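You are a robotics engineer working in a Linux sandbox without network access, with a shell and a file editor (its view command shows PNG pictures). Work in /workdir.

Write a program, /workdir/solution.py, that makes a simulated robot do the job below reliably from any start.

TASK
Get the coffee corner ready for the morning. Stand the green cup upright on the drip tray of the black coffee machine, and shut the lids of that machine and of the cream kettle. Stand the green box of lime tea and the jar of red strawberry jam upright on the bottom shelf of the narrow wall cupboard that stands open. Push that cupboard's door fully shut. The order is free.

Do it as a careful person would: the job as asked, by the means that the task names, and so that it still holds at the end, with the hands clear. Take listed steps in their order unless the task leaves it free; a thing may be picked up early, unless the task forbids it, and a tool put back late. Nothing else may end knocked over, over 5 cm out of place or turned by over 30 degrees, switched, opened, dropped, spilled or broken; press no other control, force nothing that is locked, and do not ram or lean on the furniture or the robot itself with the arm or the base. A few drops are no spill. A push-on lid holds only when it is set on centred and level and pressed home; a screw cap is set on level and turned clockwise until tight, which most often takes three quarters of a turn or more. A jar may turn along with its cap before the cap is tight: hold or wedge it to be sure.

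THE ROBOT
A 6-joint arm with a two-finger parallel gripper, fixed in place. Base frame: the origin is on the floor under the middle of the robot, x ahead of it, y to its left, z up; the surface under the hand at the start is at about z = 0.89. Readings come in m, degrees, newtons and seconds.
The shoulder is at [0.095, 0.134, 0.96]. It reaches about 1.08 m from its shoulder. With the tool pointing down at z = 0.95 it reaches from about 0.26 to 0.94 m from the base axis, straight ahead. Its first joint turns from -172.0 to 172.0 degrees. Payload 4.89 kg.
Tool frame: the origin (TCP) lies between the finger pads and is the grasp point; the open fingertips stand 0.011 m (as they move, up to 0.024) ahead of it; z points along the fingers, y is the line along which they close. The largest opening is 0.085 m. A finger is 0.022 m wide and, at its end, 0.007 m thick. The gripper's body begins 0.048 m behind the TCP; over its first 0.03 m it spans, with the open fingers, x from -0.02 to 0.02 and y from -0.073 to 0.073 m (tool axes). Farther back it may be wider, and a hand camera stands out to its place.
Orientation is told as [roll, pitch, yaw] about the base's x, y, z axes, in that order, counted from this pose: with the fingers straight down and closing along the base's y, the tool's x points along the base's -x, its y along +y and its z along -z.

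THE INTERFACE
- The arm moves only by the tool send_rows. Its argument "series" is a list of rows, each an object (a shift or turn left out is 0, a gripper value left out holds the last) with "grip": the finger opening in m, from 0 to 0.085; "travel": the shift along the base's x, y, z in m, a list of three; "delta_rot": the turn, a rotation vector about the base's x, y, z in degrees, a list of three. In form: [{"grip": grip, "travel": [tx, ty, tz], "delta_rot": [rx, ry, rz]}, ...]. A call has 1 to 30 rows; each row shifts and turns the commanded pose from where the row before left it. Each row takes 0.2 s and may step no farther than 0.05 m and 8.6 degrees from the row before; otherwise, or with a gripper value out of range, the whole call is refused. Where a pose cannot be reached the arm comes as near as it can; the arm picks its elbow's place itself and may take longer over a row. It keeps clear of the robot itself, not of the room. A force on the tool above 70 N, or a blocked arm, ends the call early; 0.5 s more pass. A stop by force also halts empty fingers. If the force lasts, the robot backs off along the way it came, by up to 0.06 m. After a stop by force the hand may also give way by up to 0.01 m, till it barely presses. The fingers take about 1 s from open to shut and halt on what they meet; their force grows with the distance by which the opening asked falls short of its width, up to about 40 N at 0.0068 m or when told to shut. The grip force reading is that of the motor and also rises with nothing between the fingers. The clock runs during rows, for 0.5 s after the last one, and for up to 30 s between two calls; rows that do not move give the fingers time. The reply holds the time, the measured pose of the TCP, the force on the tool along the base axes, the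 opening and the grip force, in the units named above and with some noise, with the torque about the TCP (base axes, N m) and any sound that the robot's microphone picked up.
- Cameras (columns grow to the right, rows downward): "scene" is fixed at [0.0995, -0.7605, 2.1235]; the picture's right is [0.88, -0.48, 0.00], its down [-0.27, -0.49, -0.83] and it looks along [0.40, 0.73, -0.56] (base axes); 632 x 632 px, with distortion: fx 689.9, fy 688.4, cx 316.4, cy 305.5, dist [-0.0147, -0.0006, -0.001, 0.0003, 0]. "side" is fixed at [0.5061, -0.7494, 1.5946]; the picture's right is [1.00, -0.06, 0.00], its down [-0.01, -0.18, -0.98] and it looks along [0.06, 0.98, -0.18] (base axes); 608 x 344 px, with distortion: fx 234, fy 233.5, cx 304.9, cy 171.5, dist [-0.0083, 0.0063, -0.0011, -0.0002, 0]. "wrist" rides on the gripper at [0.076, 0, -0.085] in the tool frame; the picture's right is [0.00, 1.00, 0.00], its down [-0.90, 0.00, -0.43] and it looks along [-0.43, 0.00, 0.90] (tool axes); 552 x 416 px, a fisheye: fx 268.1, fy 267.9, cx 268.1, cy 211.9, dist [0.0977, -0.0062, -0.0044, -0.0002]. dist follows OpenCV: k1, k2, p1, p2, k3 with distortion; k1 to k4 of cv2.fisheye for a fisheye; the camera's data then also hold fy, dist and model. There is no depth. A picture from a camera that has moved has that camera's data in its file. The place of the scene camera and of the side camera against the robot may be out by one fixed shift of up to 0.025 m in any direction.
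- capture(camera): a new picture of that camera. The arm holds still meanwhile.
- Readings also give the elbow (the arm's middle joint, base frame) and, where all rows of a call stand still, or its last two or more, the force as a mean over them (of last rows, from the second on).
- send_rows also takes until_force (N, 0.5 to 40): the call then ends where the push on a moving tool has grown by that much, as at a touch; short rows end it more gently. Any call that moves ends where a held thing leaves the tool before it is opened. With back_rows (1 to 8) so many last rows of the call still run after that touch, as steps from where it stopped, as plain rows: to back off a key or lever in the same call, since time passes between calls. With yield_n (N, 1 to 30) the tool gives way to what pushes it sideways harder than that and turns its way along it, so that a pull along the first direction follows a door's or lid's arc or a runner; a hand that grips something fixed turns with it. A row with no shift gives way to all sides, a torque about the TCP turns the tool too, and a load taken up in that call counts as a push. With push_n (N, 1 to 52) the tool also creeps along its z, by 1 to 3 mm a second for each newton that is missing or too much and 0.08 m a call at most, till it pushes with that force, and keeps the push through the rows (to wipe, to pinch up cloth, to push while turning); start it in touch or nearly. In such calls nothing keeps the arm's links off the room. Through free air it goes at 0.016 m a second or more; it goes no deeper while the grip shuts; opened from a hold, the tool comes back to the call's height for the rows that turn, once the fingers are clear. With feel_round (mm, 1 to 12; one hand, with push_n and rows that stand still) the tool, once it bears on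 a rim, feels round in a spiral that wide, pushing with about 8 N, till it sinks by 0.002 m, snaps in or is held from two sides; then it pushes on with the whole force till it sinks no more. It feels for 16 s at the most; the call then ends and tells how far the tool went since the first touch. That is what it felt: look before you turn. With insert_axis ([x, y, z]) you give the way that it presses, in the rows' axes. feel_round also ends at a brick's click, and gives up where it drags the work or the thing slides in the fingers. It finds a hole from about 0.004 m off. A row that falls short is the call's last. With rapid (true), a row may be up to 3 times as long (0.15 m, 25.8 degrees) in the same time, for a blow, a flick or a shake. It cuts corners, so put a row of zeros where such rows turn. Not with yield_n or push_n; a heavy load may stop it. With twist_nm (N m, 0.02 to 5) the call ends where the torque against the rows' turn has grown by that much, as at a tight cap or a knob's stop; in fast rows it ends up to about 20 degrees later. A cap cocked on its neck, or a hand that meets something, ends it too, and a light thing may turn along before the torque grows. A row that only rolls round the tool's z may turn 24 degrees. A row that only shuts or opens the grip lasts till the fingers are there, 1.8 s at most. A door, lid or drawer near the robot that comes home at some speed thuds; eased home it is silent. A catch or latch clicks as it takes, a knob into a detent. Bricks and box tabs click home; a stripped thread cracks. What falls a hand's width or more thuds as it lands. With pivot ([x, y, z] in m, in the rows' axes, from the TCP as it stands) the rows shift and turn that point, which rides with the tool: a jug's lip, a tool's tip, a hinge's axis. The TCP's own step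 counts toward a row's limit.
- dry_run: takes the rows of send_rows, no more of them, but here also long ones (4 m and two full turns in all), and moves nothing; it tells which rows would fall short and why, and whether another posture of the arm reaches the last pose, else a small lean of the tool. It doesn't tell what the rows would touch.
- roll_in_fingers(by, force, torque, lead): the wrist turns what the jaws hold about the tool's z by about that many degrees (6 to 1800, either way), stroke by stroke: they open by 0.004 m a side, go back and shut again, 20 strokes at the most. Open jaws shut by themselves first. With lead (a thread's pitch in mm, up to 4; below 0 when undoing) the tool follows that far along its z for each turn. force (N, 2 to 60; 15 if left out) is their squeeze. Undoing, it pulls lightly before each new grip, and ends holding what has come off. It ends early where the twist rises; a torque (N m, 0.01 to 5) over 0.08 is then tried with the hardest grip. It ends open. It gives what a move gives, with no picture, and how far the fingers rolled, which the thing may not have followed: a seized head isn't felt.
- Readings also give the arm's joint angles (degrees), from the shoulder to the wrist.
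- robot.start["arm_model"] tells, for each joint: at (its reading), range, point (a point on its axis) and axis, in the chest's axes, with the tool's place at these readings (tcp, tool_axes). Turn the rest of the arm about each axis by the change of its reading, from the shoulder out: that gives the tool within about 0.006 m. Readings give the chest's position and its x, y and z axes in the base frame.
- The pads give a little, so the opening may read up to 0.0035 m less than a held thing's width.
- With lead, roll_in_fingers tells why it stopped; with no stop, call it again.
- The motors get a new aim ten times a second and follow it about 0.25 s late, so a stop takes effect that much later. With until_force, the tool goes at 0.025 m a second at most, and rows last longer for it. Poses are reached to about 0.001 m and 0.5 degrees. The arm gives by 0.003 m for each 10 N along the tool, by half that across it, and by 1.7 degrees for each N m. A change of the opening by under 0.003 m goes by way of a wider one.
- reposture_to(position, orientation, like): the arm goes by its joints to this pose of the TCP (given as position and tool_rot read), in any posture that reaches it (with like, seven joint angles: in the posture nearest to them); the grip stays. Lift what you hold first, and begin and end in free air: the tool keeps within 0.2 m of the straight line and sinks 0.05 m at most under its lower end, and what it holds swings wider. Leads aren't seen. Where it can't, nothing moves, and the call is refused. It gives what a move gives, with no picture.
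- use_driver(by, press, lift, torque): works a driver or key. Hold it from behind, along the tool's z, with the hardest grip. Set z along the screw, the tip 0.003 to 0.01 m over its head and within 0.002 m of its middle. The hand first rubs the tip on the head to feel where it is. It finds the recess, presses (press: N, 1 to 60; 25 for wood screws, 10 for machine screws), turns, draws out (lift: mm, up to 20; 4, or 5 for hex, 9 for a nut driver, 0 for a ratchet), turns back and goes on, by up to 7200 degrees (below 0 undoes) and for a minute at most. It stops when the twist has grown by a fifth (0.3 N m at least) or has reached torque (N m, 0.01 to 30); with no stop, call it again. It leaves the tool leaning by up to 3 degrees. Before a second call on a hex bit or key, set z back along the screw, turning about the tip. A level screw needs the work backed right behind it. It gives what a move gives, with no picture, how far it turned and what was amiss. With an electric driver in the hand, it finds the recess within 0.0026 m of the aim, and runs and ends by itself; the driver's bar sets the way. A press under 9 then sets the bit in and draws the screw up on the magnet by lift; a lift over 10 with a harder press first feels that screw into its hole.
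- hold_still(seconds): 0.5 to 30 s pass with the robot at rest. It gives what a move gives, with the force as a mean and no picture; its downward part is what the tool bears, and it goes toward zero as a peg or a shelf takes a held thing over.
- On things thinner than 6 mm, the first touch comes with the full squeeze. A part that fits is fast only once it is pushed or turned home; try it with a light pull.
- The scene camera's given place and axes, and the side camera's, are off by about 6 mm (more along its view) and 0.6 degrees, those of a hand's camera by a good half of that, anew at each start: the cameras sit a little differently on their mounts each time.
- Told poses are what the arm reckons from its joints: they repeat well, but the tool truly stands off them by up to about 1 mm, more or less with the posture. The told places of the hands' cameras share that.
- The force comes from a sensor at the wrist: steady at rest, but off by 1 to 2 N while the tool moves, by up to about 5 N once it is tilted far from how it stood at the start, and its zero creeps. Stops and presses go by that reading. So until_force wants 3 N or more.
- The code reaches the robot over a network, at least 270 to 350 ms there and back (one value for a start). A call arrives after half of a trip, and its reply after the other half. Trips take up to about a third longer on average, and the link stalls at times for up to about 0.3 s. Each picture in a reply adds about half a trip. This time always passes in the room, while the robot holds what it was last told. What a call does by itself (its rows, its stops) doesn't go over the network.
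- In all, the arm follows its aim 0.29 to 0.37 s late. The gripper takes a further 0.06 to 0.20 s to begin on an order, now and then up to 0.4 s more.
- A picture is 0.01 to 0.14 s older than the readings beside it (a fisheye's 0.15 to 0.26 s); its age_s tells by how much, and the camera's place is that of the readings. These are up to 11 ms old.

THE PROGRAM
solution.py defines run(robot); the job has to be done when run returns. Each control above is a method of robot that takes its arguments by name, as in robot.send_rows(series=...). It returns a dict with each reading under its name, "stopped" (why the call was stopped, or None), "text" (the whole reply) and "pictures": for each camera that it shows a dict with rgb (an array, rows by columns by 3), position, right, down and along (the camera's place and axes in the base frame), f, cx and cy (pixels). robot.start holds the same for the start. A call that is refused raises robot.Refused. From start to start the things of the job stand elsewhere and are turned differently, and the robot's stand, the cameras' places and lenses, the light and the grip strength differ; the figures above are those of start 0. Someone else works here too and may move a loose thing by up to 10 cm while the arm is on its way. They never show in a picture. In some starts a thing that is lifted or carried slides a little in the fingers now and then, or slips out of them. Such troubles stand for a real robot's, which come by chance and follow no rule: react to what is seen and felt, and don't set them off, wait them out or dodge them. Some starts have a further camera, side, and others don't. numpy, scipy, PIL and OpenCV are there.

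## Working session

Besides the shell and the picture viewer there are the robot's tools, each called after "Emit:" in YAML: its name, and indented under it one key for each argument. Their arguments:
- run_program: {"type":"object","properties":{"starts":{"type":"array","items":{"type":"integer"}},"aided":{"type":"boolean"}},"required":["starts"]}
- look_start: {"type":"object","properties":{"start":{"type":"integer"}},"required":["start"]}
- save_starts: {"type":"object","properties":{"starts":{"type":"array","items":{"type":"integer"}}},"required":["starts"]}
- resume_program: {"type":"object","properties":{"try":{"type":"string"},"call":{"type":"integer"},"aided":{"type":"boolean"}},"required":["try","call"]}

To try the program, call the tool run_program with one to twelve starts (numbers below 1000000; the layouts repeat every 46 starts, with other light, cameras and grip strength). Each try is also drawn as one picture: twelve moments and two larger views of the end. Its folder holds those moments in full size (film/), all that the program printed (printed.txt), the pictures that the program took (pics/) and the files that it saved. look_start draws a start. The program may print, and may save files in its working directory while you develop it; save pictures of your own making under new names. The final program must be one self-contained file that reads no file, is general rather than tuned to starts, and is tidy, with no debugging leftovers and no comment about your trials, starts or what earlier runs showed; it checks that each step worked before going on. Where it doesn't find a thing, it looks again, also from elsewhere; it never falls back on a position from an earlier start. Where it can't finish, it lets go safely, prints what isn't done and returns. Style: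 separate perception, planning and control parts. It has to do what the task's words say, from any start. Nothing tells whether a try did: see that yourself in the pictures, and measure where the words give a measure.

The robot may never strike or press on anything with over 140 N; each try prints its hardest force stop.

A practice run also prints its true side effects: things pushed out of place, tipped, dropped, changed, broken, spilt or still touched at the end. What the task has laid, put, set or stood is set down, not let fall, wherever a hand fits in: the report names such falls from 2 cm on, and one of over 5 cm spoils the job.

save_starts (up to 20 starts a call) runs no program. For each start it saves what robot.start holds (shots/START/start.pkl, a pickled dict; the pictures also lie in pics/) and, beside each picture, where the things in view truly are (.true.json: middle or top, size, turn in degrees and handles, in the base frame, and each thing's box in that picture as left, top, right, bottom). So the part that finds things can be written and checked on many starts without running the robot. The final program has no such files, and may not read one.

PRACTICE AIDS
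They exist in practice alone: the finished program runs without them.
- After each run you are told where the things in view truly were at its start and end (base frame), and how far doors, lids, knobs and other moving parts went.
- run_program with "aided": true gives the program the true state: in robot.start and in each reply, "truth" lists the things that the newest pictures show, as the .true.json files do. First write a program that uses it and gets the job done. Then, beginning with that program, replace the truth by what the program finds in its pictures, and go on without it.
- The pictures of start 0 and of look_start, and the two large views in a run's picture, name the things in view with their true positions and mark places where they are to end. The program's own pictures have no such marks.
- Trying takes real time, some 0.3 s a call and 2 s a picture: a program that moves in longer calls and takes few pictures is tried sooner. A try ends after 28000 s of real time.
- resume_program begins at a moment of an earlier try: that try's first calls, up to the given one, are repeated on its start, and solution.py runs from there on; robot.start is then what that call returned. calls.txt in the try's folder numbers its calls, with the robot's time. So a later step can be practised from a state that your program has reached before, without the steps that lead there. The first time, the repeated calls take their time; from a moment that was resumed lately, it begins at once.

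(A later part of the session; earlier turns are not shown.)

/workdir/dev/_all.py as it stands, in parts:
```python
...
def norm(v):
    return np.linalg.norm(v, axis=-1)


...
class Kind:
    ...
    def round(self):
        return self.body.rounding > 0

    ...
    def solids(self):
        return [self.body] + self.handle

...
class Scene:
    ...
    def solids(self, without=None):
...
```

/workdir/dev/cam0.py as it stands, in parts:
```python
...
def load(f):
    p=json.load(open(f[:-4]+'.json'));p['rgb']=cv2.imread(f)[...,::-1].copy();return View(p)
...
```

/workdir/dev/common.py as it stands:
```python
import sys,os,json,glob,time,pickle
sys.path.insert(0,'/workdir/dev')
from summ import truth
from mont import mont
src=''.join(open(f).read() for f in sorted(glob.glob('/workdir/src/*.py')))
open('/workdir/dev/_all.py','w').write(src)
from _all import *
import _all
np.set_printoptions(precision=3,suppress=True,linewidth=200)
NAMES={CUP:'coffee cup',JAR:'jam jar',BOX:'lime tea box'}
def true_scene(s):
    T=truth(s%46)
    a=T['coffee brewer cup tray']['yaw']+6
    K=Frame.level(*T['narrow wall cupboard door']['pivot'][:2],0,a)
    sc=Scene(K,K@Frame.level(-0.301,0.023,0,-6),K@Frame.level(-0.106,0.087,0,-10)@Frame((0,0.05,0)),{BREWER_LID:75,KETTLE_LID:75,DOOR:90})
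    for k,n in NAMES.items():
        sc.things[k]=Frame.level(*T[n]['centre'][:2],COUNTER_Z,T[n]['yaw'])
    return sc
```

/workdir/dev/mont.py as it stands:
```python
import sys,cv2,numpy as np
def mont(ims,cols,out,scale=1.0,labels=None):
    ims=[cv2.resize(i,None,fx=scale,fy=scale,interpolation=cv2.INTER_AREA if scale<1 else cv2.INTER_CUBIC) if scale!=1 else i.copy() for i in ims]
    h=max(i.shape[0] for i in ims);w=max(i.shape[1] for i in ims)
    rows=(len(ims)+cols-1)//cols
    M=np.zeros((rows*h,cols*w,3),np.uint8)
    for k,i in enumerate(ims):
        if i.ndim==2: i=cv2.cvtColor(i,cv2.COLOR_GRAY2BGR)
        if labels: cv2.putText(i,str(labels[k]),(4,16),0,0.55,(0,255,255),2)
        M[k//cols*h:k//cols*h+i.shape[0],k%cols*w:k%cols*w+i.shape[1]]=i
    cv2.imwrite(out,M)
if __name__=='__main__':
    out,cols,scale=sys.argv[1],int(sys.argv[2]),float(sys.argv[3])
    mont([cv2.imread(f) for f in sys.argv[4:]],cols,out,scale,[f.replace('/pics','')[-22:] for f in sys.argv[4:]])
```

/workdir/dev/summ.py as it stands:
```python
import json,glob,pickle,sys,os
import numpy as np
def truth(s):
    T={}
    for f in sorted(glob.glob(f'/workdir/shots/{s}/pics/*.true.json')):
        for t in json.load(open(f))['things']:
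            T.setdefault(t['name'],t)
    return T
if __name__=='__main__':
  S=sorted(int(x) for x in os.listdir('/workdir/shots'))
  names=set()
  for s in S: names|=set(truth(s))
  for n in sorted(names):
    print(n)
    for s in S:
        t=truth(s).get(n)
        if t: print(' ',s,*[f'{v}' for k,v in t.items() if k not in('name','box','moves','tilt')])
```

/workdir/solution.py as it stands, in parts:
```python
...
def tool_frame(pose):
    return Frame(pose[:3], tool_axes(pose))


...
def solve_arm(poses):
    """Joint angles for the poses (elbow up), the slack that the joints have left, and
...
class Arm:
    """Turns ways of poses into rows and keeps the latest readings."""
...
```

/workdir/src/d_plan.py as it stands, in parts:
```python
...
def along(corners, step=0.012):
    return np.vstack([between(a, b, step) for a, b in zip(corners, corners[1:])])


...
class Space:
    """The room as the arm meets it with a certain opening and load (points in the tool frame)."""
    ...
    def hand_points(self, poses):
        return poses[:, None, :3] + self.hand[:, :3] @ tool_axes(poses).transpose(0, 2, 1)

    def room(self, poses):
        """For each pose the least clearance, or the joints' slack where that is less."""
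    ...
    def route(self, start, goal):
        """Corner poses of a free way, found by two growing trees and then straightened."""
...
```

```bash
cd /workdir; F=($(ls runs/004_start1/pics/*wrist.png)); python3 dev/mont.py view/m.png 4 0.9 ${F[@]:6:12}
```

```text
(no output)
```

View /workdir/view/m.png

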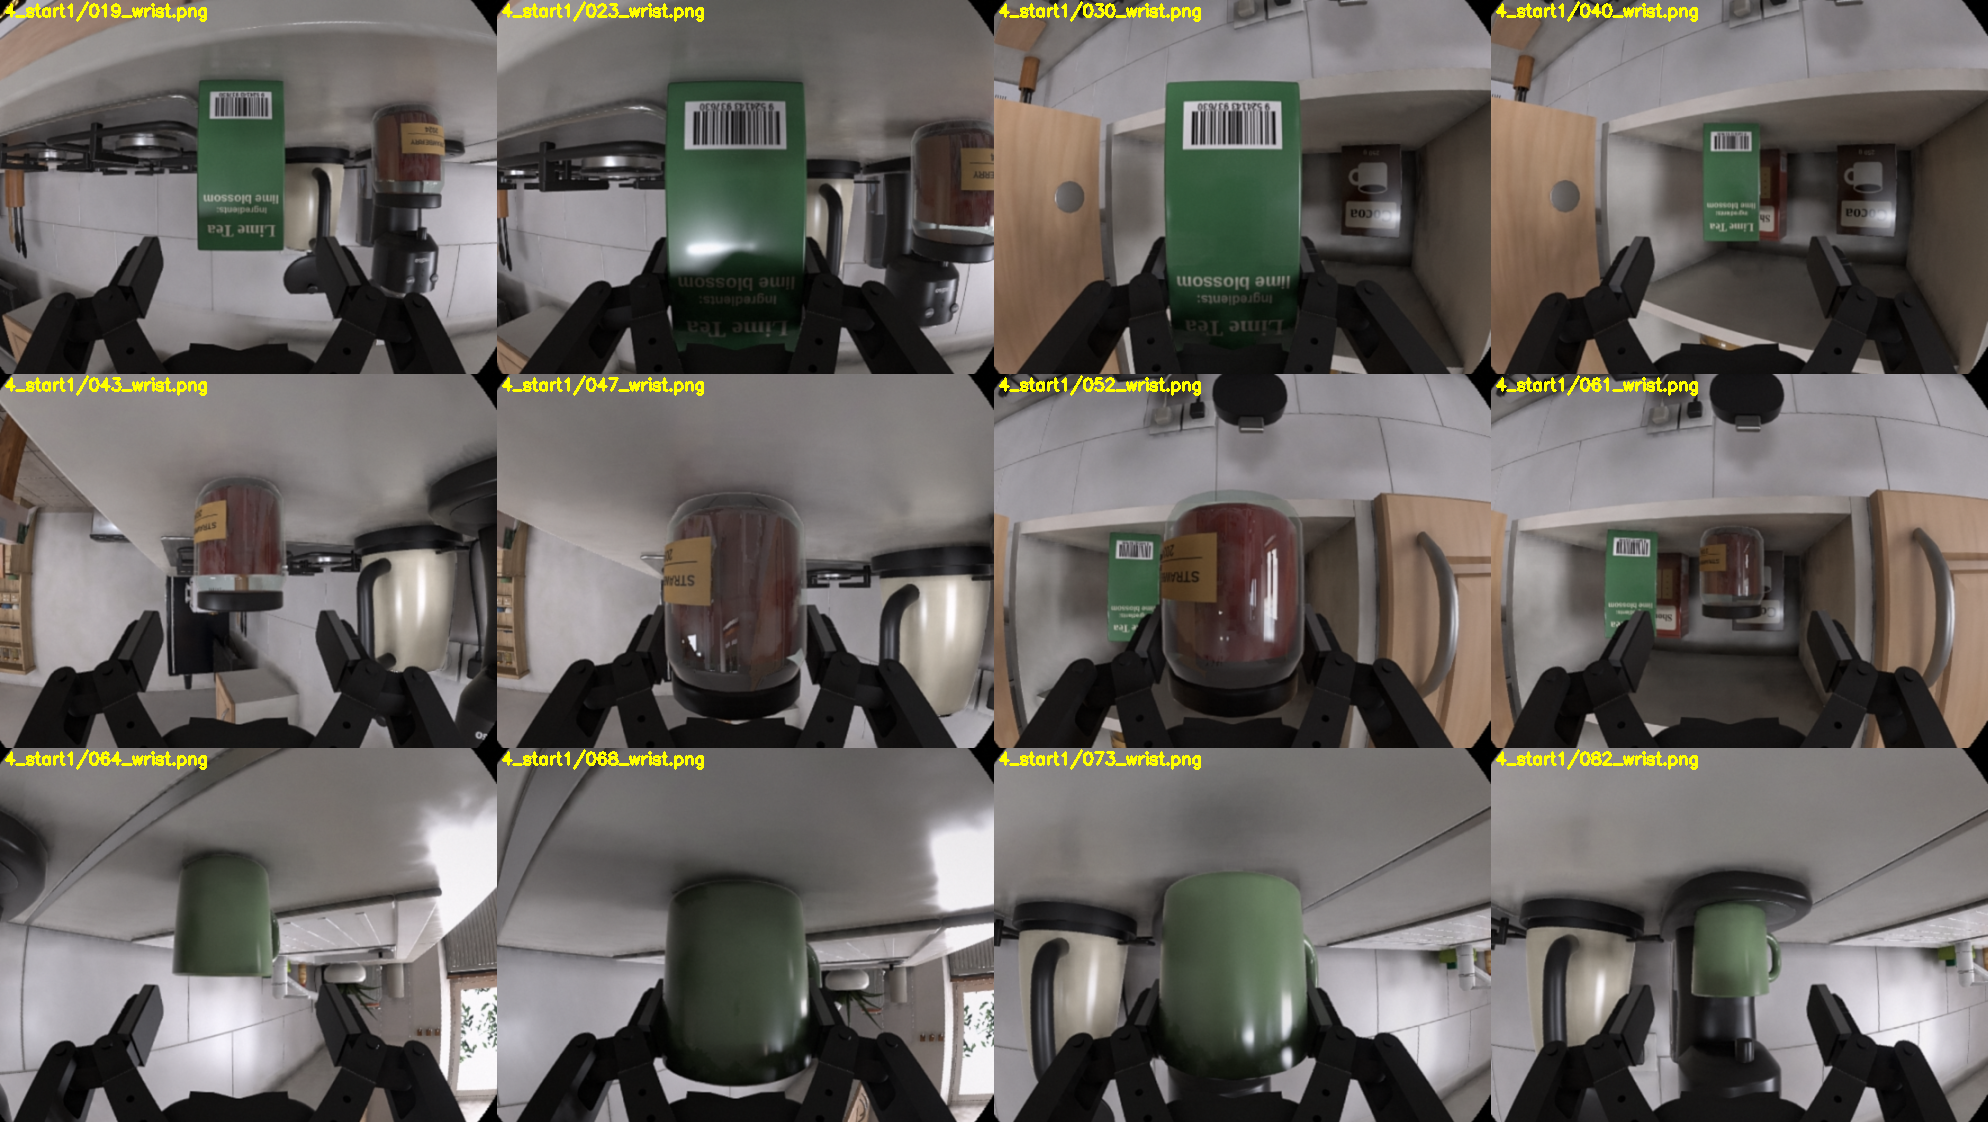

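```bash
cd /workdir; for s in 1 2 3; do echo == $s; awk '/FLAP cupboard/{f=1} f{print} /look after/{if(f) exit}' runs/004_start$s/printed.txt | sed 's/the force on the tool changed.*line,//; s/as far along.*\[.mean/[mean/' | cut -c1-190; done; F=($(ls runs/004_start3/pics/*wrist.png)); n=${#F[@]}; python3 dev/mont.py view/m.png 4 0.8 ${F[@]:$((n-10)):8}
```

```text
== 1
FLAP cupboard door
  #102 246.3 23r uf=None p=[0.6241, -0.1573, 1.4351] F=[3.3, -0.3, 2.3] o=0.0852 g=0.0  ['mean force: [3.19, -0.32, 2.38]']
err [-0.0005  0.0011  0.0001] [-0.3356  0.1   ]
  #103 249.0 2r uf=None p=[0.6242, -0.1573, 1.435] F=[3.1, -0.3, 2.5] o=0.0 g=20.5  ['mean force: [3.15, -0.09, 2.51]']
look flap0 104 [-0.0, -0.0, 90.0]
  #105 253.9 10r uf=8 p=[0.6548, -0.1784, 1.4891] F=[3.3, -0.5, 2.8] o=0.0 g=20.7  ['mean force: [3.26, -0.52, 2.34]']
  #106 259.6 13r uf=20 p=[0.5751, -0.1041, 1.4877] F=[7.1, 0.9, -5.3] o=0.0 g=20.6  ['mean force: [7.09, 0.92, -4.86]']
look flap 107 [-0.0, -0.0, 71.6]
  #108 264.6 14r uf=20 p=[0.5403, -0.035, 1.4865] F=[3.3, -0.2, 2.1] o=0.0 g=21.4 stopped in row 9:  as far along as the tool got"]
look flap 109 [-0.0, -0.0, 57.1]
  #110 269.2 18r uf=20 p=[0.5293, 0.0352, 1.4858] F=[3.5, 0.0, 0.7] o=0.0 g=20.6 stopped in row 8:  as far along as the tool got"]
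look flap 111 [-0.0, -0.0, 44.6]
  #112 274.4 21r uf=20 p=[0.5425, 0.1141, 1.4855] F=[4.2, 0.2, -0.5] o=0.0 g=20.7 stopped in row 9:  as far along as the tool got"]
look flap 113 [-0.0, -0.0, 29.1]
  #114 280.5 23r uf=10 p=[0.5611, 0.1477, 1.4875] F=[3.7, -0.6, 1.8] o=0.0 g=20.3  ['mean force: [3.53, -0.46, 1.96]']
  #115 286.1 23r uf=10 p=[0.5789, 0.1825, 1.4888] F=[3.7, -0.7, 1.8] o=0.0 g=20.7  ['mean force: [3.61, -0.45, 1.74]']
  #116 291.7 23r uf=10 p=[0.5975, 0.2164, 1.4924] F=[3.8, -0.2, 1.6] o=0.0 g=20.1  ['mean force: [3.68, -0.06, 1.63]', 'heard: click']
  #117 295.6 23r uf=10 p=[0.6076, 0.2351, 1.4916] F=[2.2, -3.0, 1.2] o=0.0 g=21.3 stopped in row 15:  as far along as the tool got"]
press -0.007387334604044774
  #118 296.9 0r uf=None p=[0.6075, 0.235, 1.4917] F=[2.9, -2.7, 1.5] o=0.0 g=20.7  ['mean force: [2.74, -3.05, 1.5]']
look pressed 119 [-0.0, -0.0, -0.0]
  #120 299.6 6r uf=None p=[0.5856, 0.2201, 1.4932] F=[3.6, 0.2, 1.9] o=0.0 g=19.8  ['mean force: [3.76, 0.24, 1.72]']
  #121 302.2 8r uf=None p=[0.5457, 0.2088, 1.4645] F=[3.9, 0.0, 1.9] o=0.0 g=20.8  ['mean force: [3.8, 0.01, 1.77]']
  #122 304.6 2r uf=None p=[0.5457, 0.2088, 1.4645] F=[3.6, 0.5, 2.0] o=0.0847 g=0.2  ['mean force: [3.86, 0.28, 1.85]']
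look after 123 [-0.0, -0.0, -0.0]
== 2
FLAP cupboard door
  #115 277.4 24r uf=None p=[0.6258, -0.2296, 1.4304] F=[2.5, 3.2, 7.6] o=0.0848 g=0.1  ['mean force: [2.96, 2.91, 7.53]']
err [-0.0004 -0.0002  0.0004] [-0.1279  0.0004]
  #116 280.0 2r uf=None p=[0.6259, -0.2296, 1.4304] F=[3.0, 3.2, 7.5] o=0.0 g=17.2  ['mean force: [2.69, 3.07, 7.49]']
look flap0 117 [-0.0, -0.0, 90.0]
  #118 284.9 10r uf=8 p=[0.6524, -0.2451, 1.4865] F=[3.3, 3.0, 6.9] o=0.0 g=17.3  ['mean force: [3.43, 3.16, 6.85]']
  #119 290.6 13r uf=20 p=[0.5736, -0.1708, 1.4889] F=[3.4, 3.0, 7.2] o=0.0 g=17.1  ['mean force: [3.35, 3.01, 6.46]']
look flap 120 [-0.0, -0.0, 70.9]
  #121 297.3 13r uf=20 p=[0.5314, -0.0598, 1.4887] F=[2.2, 3.2, 6.3] o=0.0 g=17.3  ['mean force: [2.58, 3.04, 6.1]']
look flap 122 [-0.0, -0.0, 49.1]
  #123 304.3 14r uf=20 p=[0.5427, 0.0671, 1.4888] F=[3.2, 2.9, 2.6] o=0.0 g=17.2  ['mean force: [3.31, 2.82, 1.6]']
look flap 124 [-0.0, -0.0, 24.6]
  #125 310.7 13r uf=20 p=[0.601, 0.1621, 1.491] F=[2.9, 3.1, 4.8] o=0.0 g=17.3  ['mean force: [3.11, 3.13, 4.91]', 'heard: click']
look flap 126 [-0.0, -0.0, 0.0]
  #127 313.8 16r uf=10 p=[0.6053, 0.1675, 1.4907] F=[0.4, -0.2, 5.1] o=0.0 g=17.9 stopped in row 9:  as far along as the tool got"]
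press -0.006709641400043524
  #128 315.2 0r uf=None p=[0.6053, 0.1675, 1.4907] F=[0.8, -0.1, 5.2] o=0.0 g=17.3  ['mean force: [0.68, -0.09, 5.28]']
look pressed 129 [-0.0, -0.0, -0.0]
  #130 317.9 6r uf=None p=[0.5873, 0.1492, 1.4897] F=[3.0, 3.8, 5.8] o=0.0 g=16.4  ['mean force: [2.92, 3.72, 5.55]']
  #131 320.5 8r uf=None p=[0.5531, 0.1396, 1.4552] F=[3.1, 3.0, 4.6] o=0.0 g=17.6  ['mean force: [2.72, 3.37, 4.49]']
  #132 323.2 2r uf=None p=[0.5531, 0.1397, 1.4551] F=[2.5, 3.0, 4.2] o=0.0851 g=0.0  ['mean force: [2.6, 3.08, 4.46]']
look after 133 [-0.0, -0.0, -0.0]
== 3
FLAP cupboard door
  #109 278.8 23r uf=None p=[0.6044, 0.2788, 1.4351] F=[0.8, 9.0, -6.0] o=0.0853 g=0.0  ['mean force: [0.75, 9.07, -6.18]']
err [ 0.0008 -0.0007  0.0001] [ 0.0283 -0.0998]
  #110 281.5 2r uf=None p=[0.6044, 0.2789, 1.4351] F=[0.5, 8.4, -6.0] o=0.0 g=34.4  ['mean force: [0.68, 8.66, -6.09]']
look flap0 111 [-0.0, -0.0, 90.0]
  #112 286.3 10r uf=8 p=[0.6387, 0.2873, 1.4884] F=[0.9, 8.4, -5.7] o=0.0 g=33.9  ['mean force: [1.03, 8.31, -5.97]']
  #113 292.1 13r uf=20 p=[0.5306, 0.2836, 1.4872] F=[3.1, 12.3, -16.4] o=0.0 g=34.3  ['mean force: [2.97, 12.44, -16.38]']
look flap 114 [-0.0, -0.0, 71.6]
  #115 294.8 14r uf=20 p=[0.5085, 0.2876, 1.4869] F=[1.3, 7.5, -8.6] o=0.0 g=34.4 stopped in row 4:  as far along as the tool got"]
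look flap 116 [-0.0, -0.0, 67.1]
  #117 299.9 23r uf=20 p=[0.4379, 0.3274, 1.4861] F=[-1.0, 5.8, -8.9] o=0.0 g=34.1 stopped in row 9:  as far along as the tool got"]
look flap 118 [-0.0, -0.0, 52.1]
  #119 305.5 25r uf=20 p=[0.3771, 0.3967, 1.4851] F=[0.3, 7.1, -8.9] o=0.0 g=33.7 stopped in row 10:  as far along as the tool got"]
look flap 120 [-0.0, -0.0, 35.1]
  #121 308.8 26r uf=10 p=[0.3729, 0.4094, 1.485] F=[0.9, 7.4, -9.6] o=0.0 g=34.6 stopped in row 10:  as far along as the tool got"]
press 0.12895890280125677
  #122 310.2 0r uf=None p=[0.3731, 0.4094, 1.4848] F=[2.1, 7.8, -11.5] o=0.0 g=33.9  ['mean force: [1.75, 7.63, -10.72]']
look pressed 123 [-0.0, -0.0, 32.4]
  #124 314.5 14r uf=None p=[0.3083, 0.5189, 1.4948] F=[0.4, 5.4, -5.5] o=0.0 g=33.9  ['mean force: [0.32, 5.38, -5.95]', 'heard: click']
  #125 317.1 8r uf=None p=[0.288, 0.4834, 1.4663] F=[1.3, 6.3, -5.3] o=0.0 g=34.1  ['mean force: [1.05, 6.24, -5.51]']
  #126 319.6 2r uf=None p=[0.2879, 0.4834, 1.4663] F=[0.1, 5.9, -5.7] o=0.0848 g=0.0  ['mean force: [0.51, 6.31, -5.72]']
look after 127 [-0.0, -0.0, 0.0]
```

View /workdir/view/m.png

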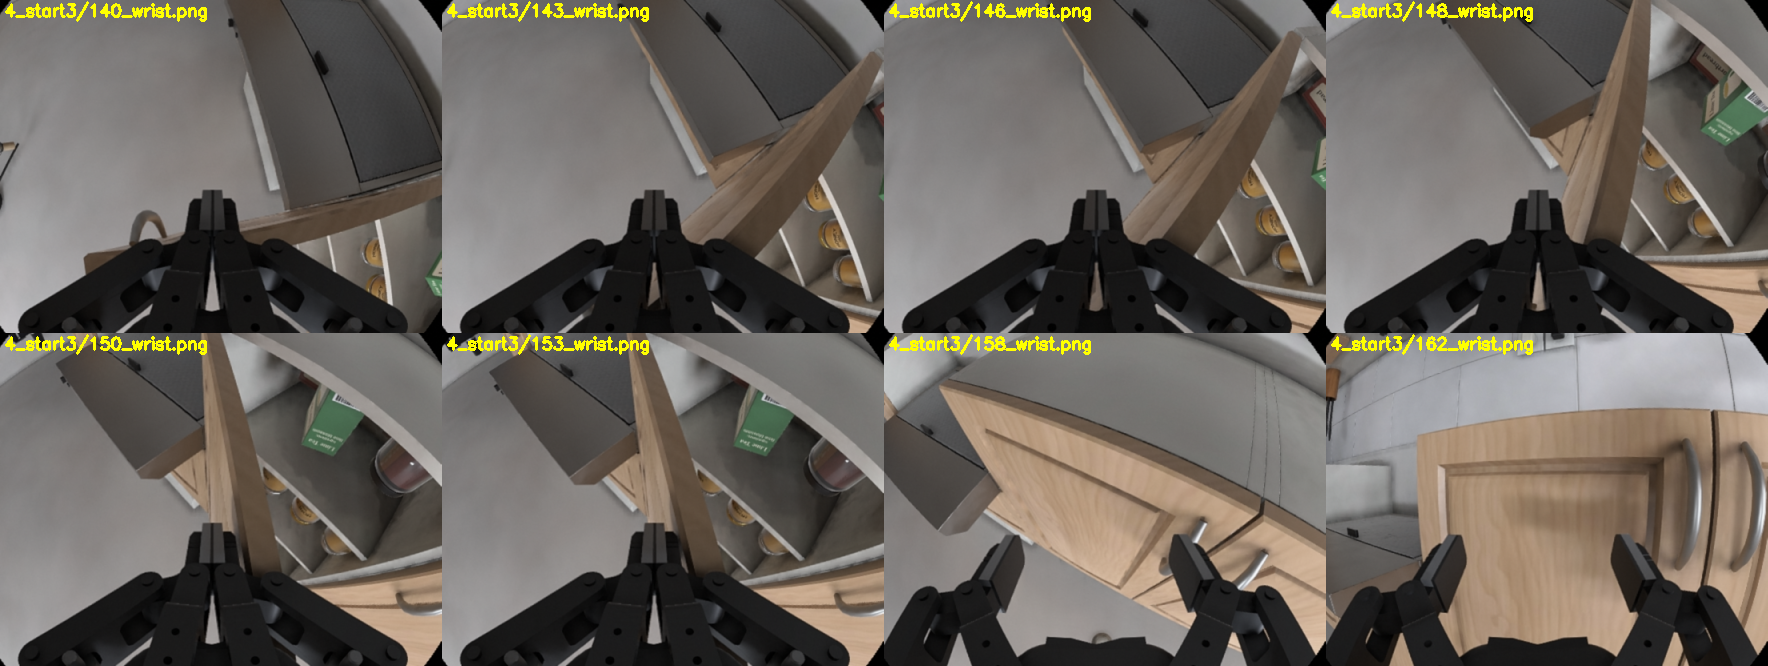

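```bash
cd /workdir; cp solution.py dev/solution_aided1.py; cat > dev/probe1.py <<'EOF'


import pickle
def run(robot):
    arm=Arm(robot);rng=np.random.default_rng(1);out=[]
    p0=arm.pose
    while len(out)<260:
        b=rng.uniform(-60,115);r=rng.uniform(0.25,0.8)
        p=np.r_[r*np.cos(np.radians(b)),r*np.sin(np.radians(b)),rng.uniform(0.93,1.65),b+rng.uniform(-110,110),rng.uniform(-60,100)]
        way=np.linspace(p0,p,31)
        j,slack,_=solve_arm(way)
        if slack.min()<-0.01 or np.abs(np.diff(j,axis=0)).max()>14: continue
        if j[:,1].min()>-12 and rng.random()<0.85: continue
        rows=[];last=arm.frame
        for w in way[1:]:
            f=tool_frame(w)
            rows.append({"travel":(f.origin-last.origin).tolist(),"delta_rot":Rotation.from_matrix(f.axes@last.axes.T).as_rotvec(degrees=True).tolist()});last=f
        r=robot.dry_run(series=rows)
        out.append((way,{k:v for k,v in r.items() if k!='pictures'}))
    pickle.dump(out,open('probe.pkl','wb'))
    print('done')
EOF
cat src/*.py dev/probe1.py > solution.py
```

```text
(no output)
```

Emit:
run_program:
  starts: [3]
  aided: true

```text
start 3: the program ran to its end; ended at 97 s after 260 calls; force stops 0; side effects: none; picture: runs/005_start3/film.png
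truly, at the start (base frame, m): coffee brewer lid middle [0.311, 0.722, 1.251], turned to 75.0 degrees (shut 0.0, open 80.0); kettle lid middle [0.496, 0.672, 1.161], turned to 75.0 degrees (shut 0.0, open 82.0); jam jar middle [0.446, 0.454, 0.937], turned 176.0 degrees; lime tea box middle [0.512, 0.3, 0.95], turned -164.0 degrees; coffee cup middle [0.23, 0.413, 0.929], turned -52.0 degrees; coffee brewer cup tray top [0.297, 0.593, 0.912], turned -6.0 degrees; narrow wall cupboard door middle [0.589, 0.372, 1.828], turned to 90.0 degrees (shut 0.0, open 95.0)
truly, at the end (base frame, m): coffee brewer lid middle [0.311, 0.722, 1.251], turned to 75.0 degrees (shut 0.0, open 80.0); kettle lid middle [0.496, 0.672, 1.161], turned to 75.0 degrees (shut 0.0, open 82.0); jam jar middle [0.446, 0.454, 0.937], turned 176.0 degrees; lime tea box middle [0.512, 0.3, 0.95], turned -164.0 degrees; coffee cup middle [0.23, 0.413, 0.929], turned -52.0 degrees; coffee brewer cup tray top [0.297, 0.593, 0.912], turned -6.0 degrees; narrow wall cupboard door middle [0.589, 0.372, 1.828], turned to 90.0 degrees (shut 0.0, open 95.0)
truly, parts that move: coffee brewer lid turns from 0 (shut) to 80 (open) degrees: 75 at the start, 75 to 75 on the way, 75 at the end; kettle lid turns from 0 (shut) to 82 (open) degrees: 75 at the start, 75 to 75 on the way, 75 at the end; narrow wall cupboard door turns from 0 (shut) to 95 (open) degrees: 90 at the start, 90 to 90 on the way, 90 at the end
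done
```

```bash
cd /workdir; ls runs/005_start3; cat > dev/t_probe.py <<'EOF'
from common import *
import re,collections
out=pickle.load(open(glob.glob('/workdir/runs/005_start3/**/probe.pkl',recursive=True)[0],'rb'))
print(out[0][1])
c=collections.Counter(re.sub(r'[-\d.]+','N',r['text'])[:300] for w,r in out)
for k,v in c.most_common(8): print(v,k)
EOF
python3 dev/t_probe.py
```

```text
calls.txt
film
film.png
pics
printed.txt
probe.pkl
solution.py
{'stopped': None, 'text': "would fall short: row 24, 25, 26, 27, 28, 29, 30 (row 24: the arm would meet the robot's body; short by 0.012 m and 4.0 degrees; another posture of the arm reaches the last pose)", 'would fall short': "row 24, 25, 26, 27, 28, 29, 30 (row 24: the arm would meet the robot's body; short by 0.012 m and 4.0 degrees; another posture of the arm reaches the last pose)", 'truth': [{'name': 'coffee brewer lid', 'centre': [0.311, 0.722, 1.251], 'handles': [[0.308, 0.691, 1.332]], 'moves': 'turns', 'axis': [-0.99, 0.1, 0.0], 'pivot': [0.311, 0.725, 1.175], 'now': 75.0, 'shut_open': [0.0, 80.0]}, {'name': 'kettle lid', 'centre': [0.496, 0.672, 1.161], 'handles': [[0.492, 0.654, 1.183]], 'moves': 'turns', 'axis': [0.98, -0.17, 0.0], 'pivot': [0.492, 0.657, 1.105], 'now': 75.0, 'shut_open': [0.0, 82.0]}, {'name': 'jam jar', 'centre': [0.446, 0.454, 0.937], 'size': [0.072, 0.068, 0.094], 'yaw': 176.0, 'tilt': 0, 'foot_top_z': [0.89, 0.984]}, {'name': 'lime tea box', 'centre': [0.512, 0.3, 0.95], 'size': [0.08, 0.06, 0.12], 'yaw': -164.0, 'tilt': 0, 'foot_top_z': [0.89, 1.01]}, {'name': 'coffee cup', 'centre': [0.23, 0.413, 0.929], 'size': [0.109, 0.07, 0.078], 'yaw': -52.0, 'tilt': 0, 'foot_top_z': [0.89, 0.968], 'handles': [[0.259, 0.376, 0.934]]}, {'name': 'coffee brewer cup tray', 'top': [0.297, 0.593, 0.912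], 'size': [0.08, 0.08], 'yaw': -6.0}, {'name': 'narrow wall cupboard door', 'centre': [0.589, 0.372, 1.828], 'handles': [[0.628, 0.204, 1.581]], 'moves': 'turns', 'axis': [0.0, 0.0, 1.0], 'pivot': [0.598, 0.57, 1.481], 'now': 90.0, 'shut_open': [0.0, 95.0]}]}
159 every row is in reach
8 would fall short: row N, N, N, N, N, N, N, N, N, N, N, N, N, N (row N: the arm would meet the robot's body; short by N m and N degrees; another posture of the arm reaches the last pose)
8 would fall short: row N, N, N, N, N, N, N, N, N, N, N, N, N, N, N, N, N, N, N, N (row N: the arm would meet the robot's body; short by N m and N degrees; another posture of the arm reaches the last pose)
6 would fall short: row N, N, N, N, N, N, N, N, N, N, N, N, N, N, N, N, N, N, N (row N: the arm would meet the robot's body; short by N m and N degrees; another posture of the arm reaches the last pose)
6 would fall short: row N, N, N, N, N, N, N, N, N, N, N (row N: the arm would meet the robot's body; short by N m and N degrees; another posture of the arm reaches the last pose)
5 would fall short: row N, N, N, N, N, N, N, N, N, N, N, N, N, N, N, N (row N: the arm would meet the robot's body; short by N m and N degrees; another posture of the arm reaches the last pose)
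5 would fall short: row N, N, N, N, N, N, N, N, N, N, N, N, N, N, N, N, N (row N: the arm would meet the robot's body; short by N m and N degrees; another posture of the arm reaches the last pose)
5 would fall short: row N, N, N, N, N, N, N, N, N (row N: the arm would meet the robot's body; short by N m and N degrees; another posture of the arm reaches the last pose)
```

```bash
cd /workdir; cat > dev/t_probe.py <<'EOF'
from common import *
import re,collections
out=pickle.load(open(glob.glob('/workdir/runs/005_start3/**/probe.pkl',recursive=True)[0],'rb'))
im=np.full((560,1000,3),255,np.uint8)
sp=Space([])
bad=[];ok=[]
for w,r in out:
    m=re.search(r'\(row (\d+): ([^;]*)',r['text'])
    n=int(m[1]) if m else 31
    j,sl,_=solve_arm(w);room=sp.room(w)
    ok+=list(room[:n])
    for q in j[:n]: cv2.circle(im,(int(q[0]*4+440),int(280-q[1]*4)),1,(0,160,0),-1)
    if m:
        q=j[n];cv2.circle(im,(int(q[0]*4+440),int(280-q[1]*4)),3,(0,0,255) if 'body' in m[2] else (255,0,0),-1)
        bad.append((room[n],m[2],j[n].round(0),w[n]))
for b in sorted(bad,key=lambda b:-b[0])[:25]: print(round(b[0],3),b[1][-20:],b[2],b[3])
print(np.mean(np.array(ok)<0))
for a in range(-100,140,20): cv2.putText(im,str(a),(a*4+430,550),0,.4,(0,0,0))
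for a in range(-60,70,10): cv2.putText(im,str(a),(0,284-a*4),0,.4,(0,0,0))
cv2.imwrite('view/m.png',im)
EOF
python3 dev/t_probe.py
```

```text
0.023 eet the robot's body [-24. -28. 141. 115. 151.  88.] [   0.269   -0.179    1.067 -113.093   29.073]
0.02 eet the robot's body [ -6. -35. 129.  91. 154.  92.] [  0.291  -0.107   1.175 -96.862  26.043]
0.019 eet the robot's body [-14. -30. 123. 129. 147.  50.] [  0.371  -0.151   1.255 -84.016  26.369]
0.016 eet the robot's body [ 80.  14. 117. 159. 148.  57.] [ 0.23   0.527  1.057  6.242 27.275]
0.015 eet the robot's body [-34. -51. 136. 110. 149.  60.] [   0.187   -0.173    1.198 -108.998   27.522]
0.009 eet the robot's body [-105.  -31.   80.   27.   27. -114.] [ 0.366 -0.21   1.44  -3.851 25.125]
0.006 eet the robot's body [ 19. -47. 160. 158.  73. -16.] [ 0.262  0.285  1.002 42.287 42.316]
0.005 eet the robot's body [-114.  -35.   90.   58.   74.  -77.] [  0.167  -0.255   1.307 -36.479  73.424]
0.002 eet the robot's body [-15.  24. 115. 214. 160.  14.] [  0.547  -0.231   1.128 -86.347   4.883]
-0.005 eet the robot's body [ 30. -42. 117. 110.  81. -12.] [ 0.245  0.304  1.241 44.697 53.678]
-0.005 eet the robot's body [ 47. -17.  86.  69.  93. -95.] [  0.206   0.33    1.269 141.661  93.092]
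-0.005 eet the robot's body [ -87.  -27.   76.   27.   65. -134.] [ 0.301 -0.103  1.353 41.6   57.17 ]
-0.006 eet the robot's body [ 22. -13. 161. 198.  58. -25.] [ 0.273  0.37   0.986 61.649 33.217]
-0.006 eet the robot's body [ 29. -40.  94.  60.  75. -67.] [ 0.111  0.253  1.295 97.203 73.873]
-0.006  is at the shoulder) [  2.  19.   0.  22.  88. -25.] [ 0.433  0.155  1.506 27.232 85.615]
-0.006  is at the shoulder) [ -8.   8.   0.  19. 120.  68.] [  0.314  -0.022   1.589 -79.221  57.872]
-0.006  is at the shoulder) [ 69.  17.   0.  27.  81. -42.] [  0.039   0.421   1.534 111.136  76.292]
-0.007 eet the robot's body [ 31. -43. 121. 106. 100.  19.] [ 0.264  0.228  1.186  9.368 60.592]
-0.008 eet the robot's body [ 33. -47. 135. 134.  81.  -9.] [ 0.237  0.321  1.178 45.593 42.227]
-0.009 eet the robot's body [-77. -26.  86.  54.  48. -98.] [ 0.402 -0.167  1.351 18.781 47.289]
-0.009 eet the robot's body [ 29. -39. 148. 161. 127.  26.] [  0.344   0.144   1.122 -15.087  29.706]
-0.01 eet the robot's body [ 43. -18.  77.  76.  97.  21.] [ 0.257  0.326  1.367 21.076 71.751]
-0.01 eet the robot's body [ 33. -50. 134.  93.  76. -59.] [ 0.119  0.271  1.057 92.924 73.176]
-0.011 eet the robot's body [ 30. -39. 134.  99.  97.  54.] [  0.217   0.211   1.029 -25.078  81.898]
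-0.011 eet the robot's body [ 40. -19.  78.  73. 119.  63.] [  0.315   0.23    1.384 -27.051  57.578]
0.03190866510538642
```

View /workdir/view/m.png

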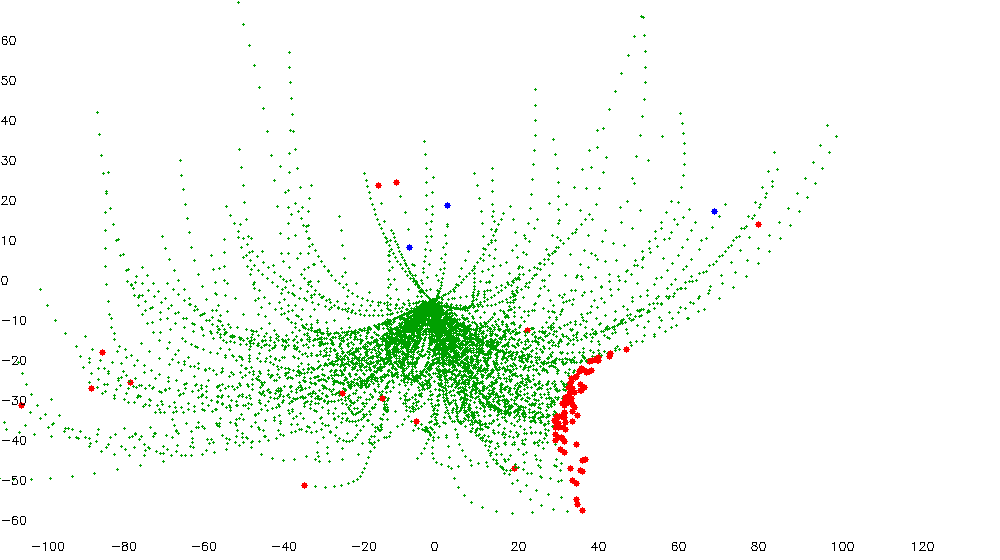

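```bash
cd /workdir; sed -n 1,22p runs/004_start3/printed.txt | cut -c1-420; cat > /tmp/t.py <<'EOF'
import sys;sys.path.insert(0,'/workdir/dev')
from common import *
sc=true_scene(3);K=sc.kitchen
kp=lambda v:np.r_[K(v[:3]),K.yaw+v[3],v[4]]
r=Space(sc.solids()).route(kp((-0.27,-0.15,1.22,85,45)),kp((-0.45,-0.12,1.22,35,45)))
w=along(r,0.03)
print(np.c_[w,solve_arm(w)[0].round(0),Space([]).room(w)])
EOF
python3 /tmp/t.py
```

```text
[{'name': 'coffee brewer lid', 'centre': [0.311, 0.722, 1.251], 'handles': [[0.308, 0.691, 1.332]], 'moves': 'turns', 'axis': [-0.99, 0.1, 0.0], 'pivot': [0.311, 0.725, 1.175], 'now': 75.0, 'shut_open
  #1 3.6 13r uf=None p=[0.3022, 0.3286, 1.2343] F=[0.5, 0.1, -0.9] o=0.0853 g=0.1  ['mean force: [0.45, 0.04, -0.73]']
  #2 6.8 11r uf=None p=[0.1481, 0.4504, 1.1994] F=[0.6, -0.6, -1.6] o=0.0853 g=0.2  ['mean force: [0.5, -0.44, -1.13]']
err [ 0.0001  0.0004 -0.0006] [-0.0651 -0.0001]
look survey 3 [75.0, 75.0, 90.0]
  #4 11.1 14r uf=None p=[0.4281, 0.4191, 1.1498] F=[-0.6, -0.2, -0.9] o=0.0853 g=0.0  ['mean force: [-0.35, -0.37, -0.47]']
err [ 0.0001 -0.0009 -0.0002] [0.0829 0.1   ]
look survey 5 [75.0, 75.0, 90.0]
  #6 15.2 12r uf=None p=[0.392, 0.4564, 1.1679] F=[-0.1, 0.0, -2.0] o=0.0853 g=0.1  ['mean force: [0.21, -0.05, -1.93]']
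  #7 18.1 10r uf=None p=[0.3283, 0.4205, 1.2202] F=[-0.2, -0.9, -3.1] o=0.0853 g=0.1  ['mean force: [0.28, -0.71, -2.99]']
err [0.0003 0.0005 0.0002] [ 0.0292 -0.1   ]
look survey 8 [75.0, 75.0, 90.0]
  #9 21.5 8r uf=None p=[0.3216, 0.4706, 1.226] F=[-0.2, -0.5, -2.6] o=0.0853 g=0.1  ['mean force: [0.03, -0.13, -2.82]']
  #10 23.1 9r uf=None p=[0.2946, 0.4775, 1.2303] F=[0.1, 0.1, -2.4] o=0.0853 g=0.1  ["out of reach, approached as far as the arm can: row 3 (row 3: the arm would meet the robot's body; short by 0.003 m and 1.0 degrees)"]
err [0.1466 0.0275 0.0103] [32.022 -6.3  ]
look survey 11 [75.0, 75.0, 90.0]
  #12 26.6 9r uf=None p=[0.3332, 0.5131, 1.3582] F=[-0.7, 0.1, -4.0] o=0.0853 g=0.1  ['mean force: [-0.44, 0.1, -3.85]']
  #13 29.9 12r uf=None p=[0.3379, 0.4403, 1.599] F=[0.2, 1.6, -3.7] o=0.0853 g=0.1  ['mean force: [-0.21, 1.57, -3.68]']
err [-0.0001  0.0003 -0.001 ] [-0.1118 -0.2001]
look survey 14 [75.0, 75.0, 90.0]
PLAN tea box [ 0.495   0.2951  0.9733 16.     27.    ] [0.423 0.665 1.497] 62.0 0.014371397034849565
  #15 36.5 15r uf=None p=[0.432, 0.3922, 1.227] F=[-0.6, 2.1, -4.4] o=0.0853 g=0.0  ['mean force: [-0.67, 1.88, -4.53]']
[[  0.328   0.42    1.22   85.     45.     22.    -21.    112.    116.     51.    -54.      0.015]
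 [  0.326   0.437   1.222  81.47   43.178  25.    -20.    114.    124.     53.    -45.      0.011]
 [  0.324   0.454   1.224  77.941  41.357  29.    -19.    115.    132.     55.    -38.      0.008]
 [  0.322   0.471   1.226  74.411  39.535  32.    -18.    115.    139.     59.    -30.      0.009]
 [  0.322   0.471   1.226  74.411  39.535  32.    -18.    115.    139.     59.    -30.      0.009]
 [  0.302   0.475   1.229  69.289  38.921  37.    -19.    117.    144.     65.    -22.     -0.005]
 [  0.283   0.48    1.232  64.167  38.306  42.    -19.    117.    148.     73.    -14.     -0.015]
 [  0.263   0.485   1.235  59.045  37.692  49.    -19.    118.    150.     82.     -6.     -0.02 ]
 [  0.243   0.489   1.237  53.922  37.077  55.    -18.    117.    152.     91.      1.     -0.017]
 [  0.243   0.489   1.237  53.922  37.077  55.    -18.    117.    152.     91.      1.     -0.017]
 [  0.224   0.482   1.234  50.138  38.662  59.    -19.    117.    149.     97.      6.     -0.02 ]
 [  0.205   0.474   1.23   46.353  40.246  64.    -20.    117.    146.    103.     12.     -0.022]
 [  0.186   0.466   1.227  42.569  41.831  68.    -20.    116.    141.    109.     18.     -0.031]
 [  0.167   0.458   1.223  38.784  43.415  72.    -20.    115.    137.    114.     25.     -0.036]
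 [  0.148   0.45    1.22   35.     45.     76.    -19.    114.    131.    118.     32.     -0.038]]
```

```bash
cd /workdir; cat > /tmp/t.py <<'EOF'
import sys;sys.path.insert(0,'/workdir/dev')
from common import *
import re
out=pickle.load(open('/workdir/runs/005_start3/probe.pkl','rb'))
sp=Space([])
for w,r in out:
    m=re.search(r'\(row (\d+): ([^;]*)',r['text'])
    n=int(m[1]) if m else 31
    j,sl,links=solve_arm(w);hand=sp.hand_points(w);outer=sp.hand[:,2]>-0.13
    res=[]
    for c,rad in links[:2]:
        g=norm(hand[:,outer,None]-c[:,None])-sp.hand[outer,3,None]-rad
        res.append(g.min(2))
    g=np.minimum(*res)
    if m and 'body' in m[2] and not(25<j[n,0] and j[n,1]<-15):
        print('BAD',j[n].round(0),g[n-1].min().round(3),g[n].min().round(3),sp.hand[outer][g[n].argmin()],res[0][n].min().round(3))
    i=g[:n].min(1).argmin()
    if (g[i].min()<0.035 or j[:n,4].max()>145) and i<n-1 or (n==31 and g[i].min()<0.035): print('  ok',j[i].round(0),g[i].min().round(3),sp.hand[outer][g[i].argmin()])
EOF
python3 /tmp/t.py
```

```text
  ok [ 18.  -1. 104. 184. 156.   9.] 0.005 [ 0.081  0.    -0.098  0.02 ]
  ok [ -7.   4.  90. 209. 144. -21.] -0.002 [ 0.081  0.    -0.098  0.02 ]
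  ok [-25.  16. 124. 195. 145.  30.] 0.028 [ 0.    -0.056 -0.086  0.016]
BAD [ 19. -47. 160. 158.  73. -16.] 0.138 0.139 [ 0.     0.    -0.115  0.041] 0.232
  ok [ 58.  20. 112. 107. 153. 118.] 0.015 [-0.04  -0.008 -0.11   0.017]
BAD [-15.  24. 115. 214. 160.  14.] 0.016 0.002 [ 0.081  0.    -0.098  0.02 ] 0.271
BAD [-11.  24. 104. 254. 160. -34.] -0.031 -0.034 [ 0.081  0.    -0.098  0.02 ] 0.192
  ok [-39.   0.  90. 217. 144. -31.] -0.006 [ 0.081  0.    -0.098  0.02 ]
  ok [ 51.  49.  64. 259. 149. -51.] -0.026 [ 0.081  0.    -0.098  0.02 ]
BAD [ -6. -35. 129.  91. 154.  92.] 0.021 0.02 [ 0.    -0.056 -0.086  0.016] 0.262
BAD [-114.  -35.   90.   58.   74.  -77.] 0.132 0.134 [ 0.081  0.    -0.098  0.02 ] 0.249
  ok [ 30.  21.  62. 209. 142. -30.] -0.004 [ 0.081  0.    -0.098  0.02 ]
  ok [ 26.  -0.  78. 176. 141.  -6.] 0.018 [ 0.081  0.    -0.098  0.02 ]
  ok [ 51.   3. 111. 205. 165.  -1.] -0.024 [ 0.081  0.    -0.098  0.02 ]
  ok [ 59.  15.  89. 222. 157. -26.] -0.027 [ 0.081  0.    -0.098  0.02 ]
BAD [ -84.  -18.   89.   52.   56. -122.] 0.156 0.156 [ 0.     0.    -0.115  0.041] 0.247
BAD [ 80.  14. 117. 159. 148.  57.] 0.021 0.016 [ 0.    -0.056 -0.086  0.016] 0.373
  ok [ 45. -11.  61.  81. 147.  55.] 0.018 [ 0.    -0.056 -0.086  0.016]
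BAD [-105.  -31.   80.   27.   27. -114.] 0.177 0.177 [ 0.     0.    -0.115  0.041] 0.281
BAD [-14. -30. 123. 129. 147.  50.] 0.024 0.019 [ 0.    -0.056 -0.086  0.016] 0.327
BAD [-24. -28. 141. 115. 151.  88.] 0.025 0.023 [ 0.    -0.056 -0.086  0.016] 0.248
  ok [ 28. -14. 115.  57. 153. 138.] 0.012 [-0.04  -0.008 -0.11   0.017]
  ok [ 18.  -1.  97.  44. 156. 144.] 0.009 [-0.04  -0.008 -0.11   0.017]
  ok [-54.  82.  45. 272. 141. -47.] -0.019 [ 0.081  0.    -0.098  0.02 ]
  ok [ 19.   9.  94.  56. 153. 140.] 0.012 [-0.04  -0.008 -0.11   0.017]
BAD [-77. -26.  86.  54.  48. -98.] 0.162 0.164 [ 0.     0.    -0.115  0.041] 0.286
BAD [ 22. -13. 161. 198.  58. -25.] 0.153 0.155 [ 0.     0.    -0.115  0.041] 0.218
  ok [-12.  -9. 114. 223. 155. -26.] -0.025 [ 0.081  0.    -0.098  0.02 ]
  ok [  9.  24.  64. 217. 139. -31.] 0.003 [ 0.081  0.    -0.098  0.02 ]
BAD [-34. -51. 136. 110. 149.  60.] 0.02 0.015 [ 0.    -0.056 -0.086  0.016] 0.259
  ok [-40.  28.  46. 196. 155. -29.] -0.024 [ 0.081  0.    -0.098  0.02 ]
  ok [-55.   3. 110. 241. 127. -26.] 0.03 [ 0.081  0.    -0.098  0.02 ]
  ok [ 13.  17. 107.  91. 142. 130.] 0.027 [-0.04  -0.008 -0.11   0.017]
  ok [-37. -25. 149. 134. 145.  78.] 0.028 [ 0.    -0.056 -0.086  0.016]
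BAD [ -87.  -27.   76.   27.   65. -134.] 0.143 0.138 [ 0.     0.056 -0.086  0.016] 0.182
  ok [-13.   9.  80. 197. 146. -15.] -0.002 [ 0.081  0.    -0.098  0.02 ]
```

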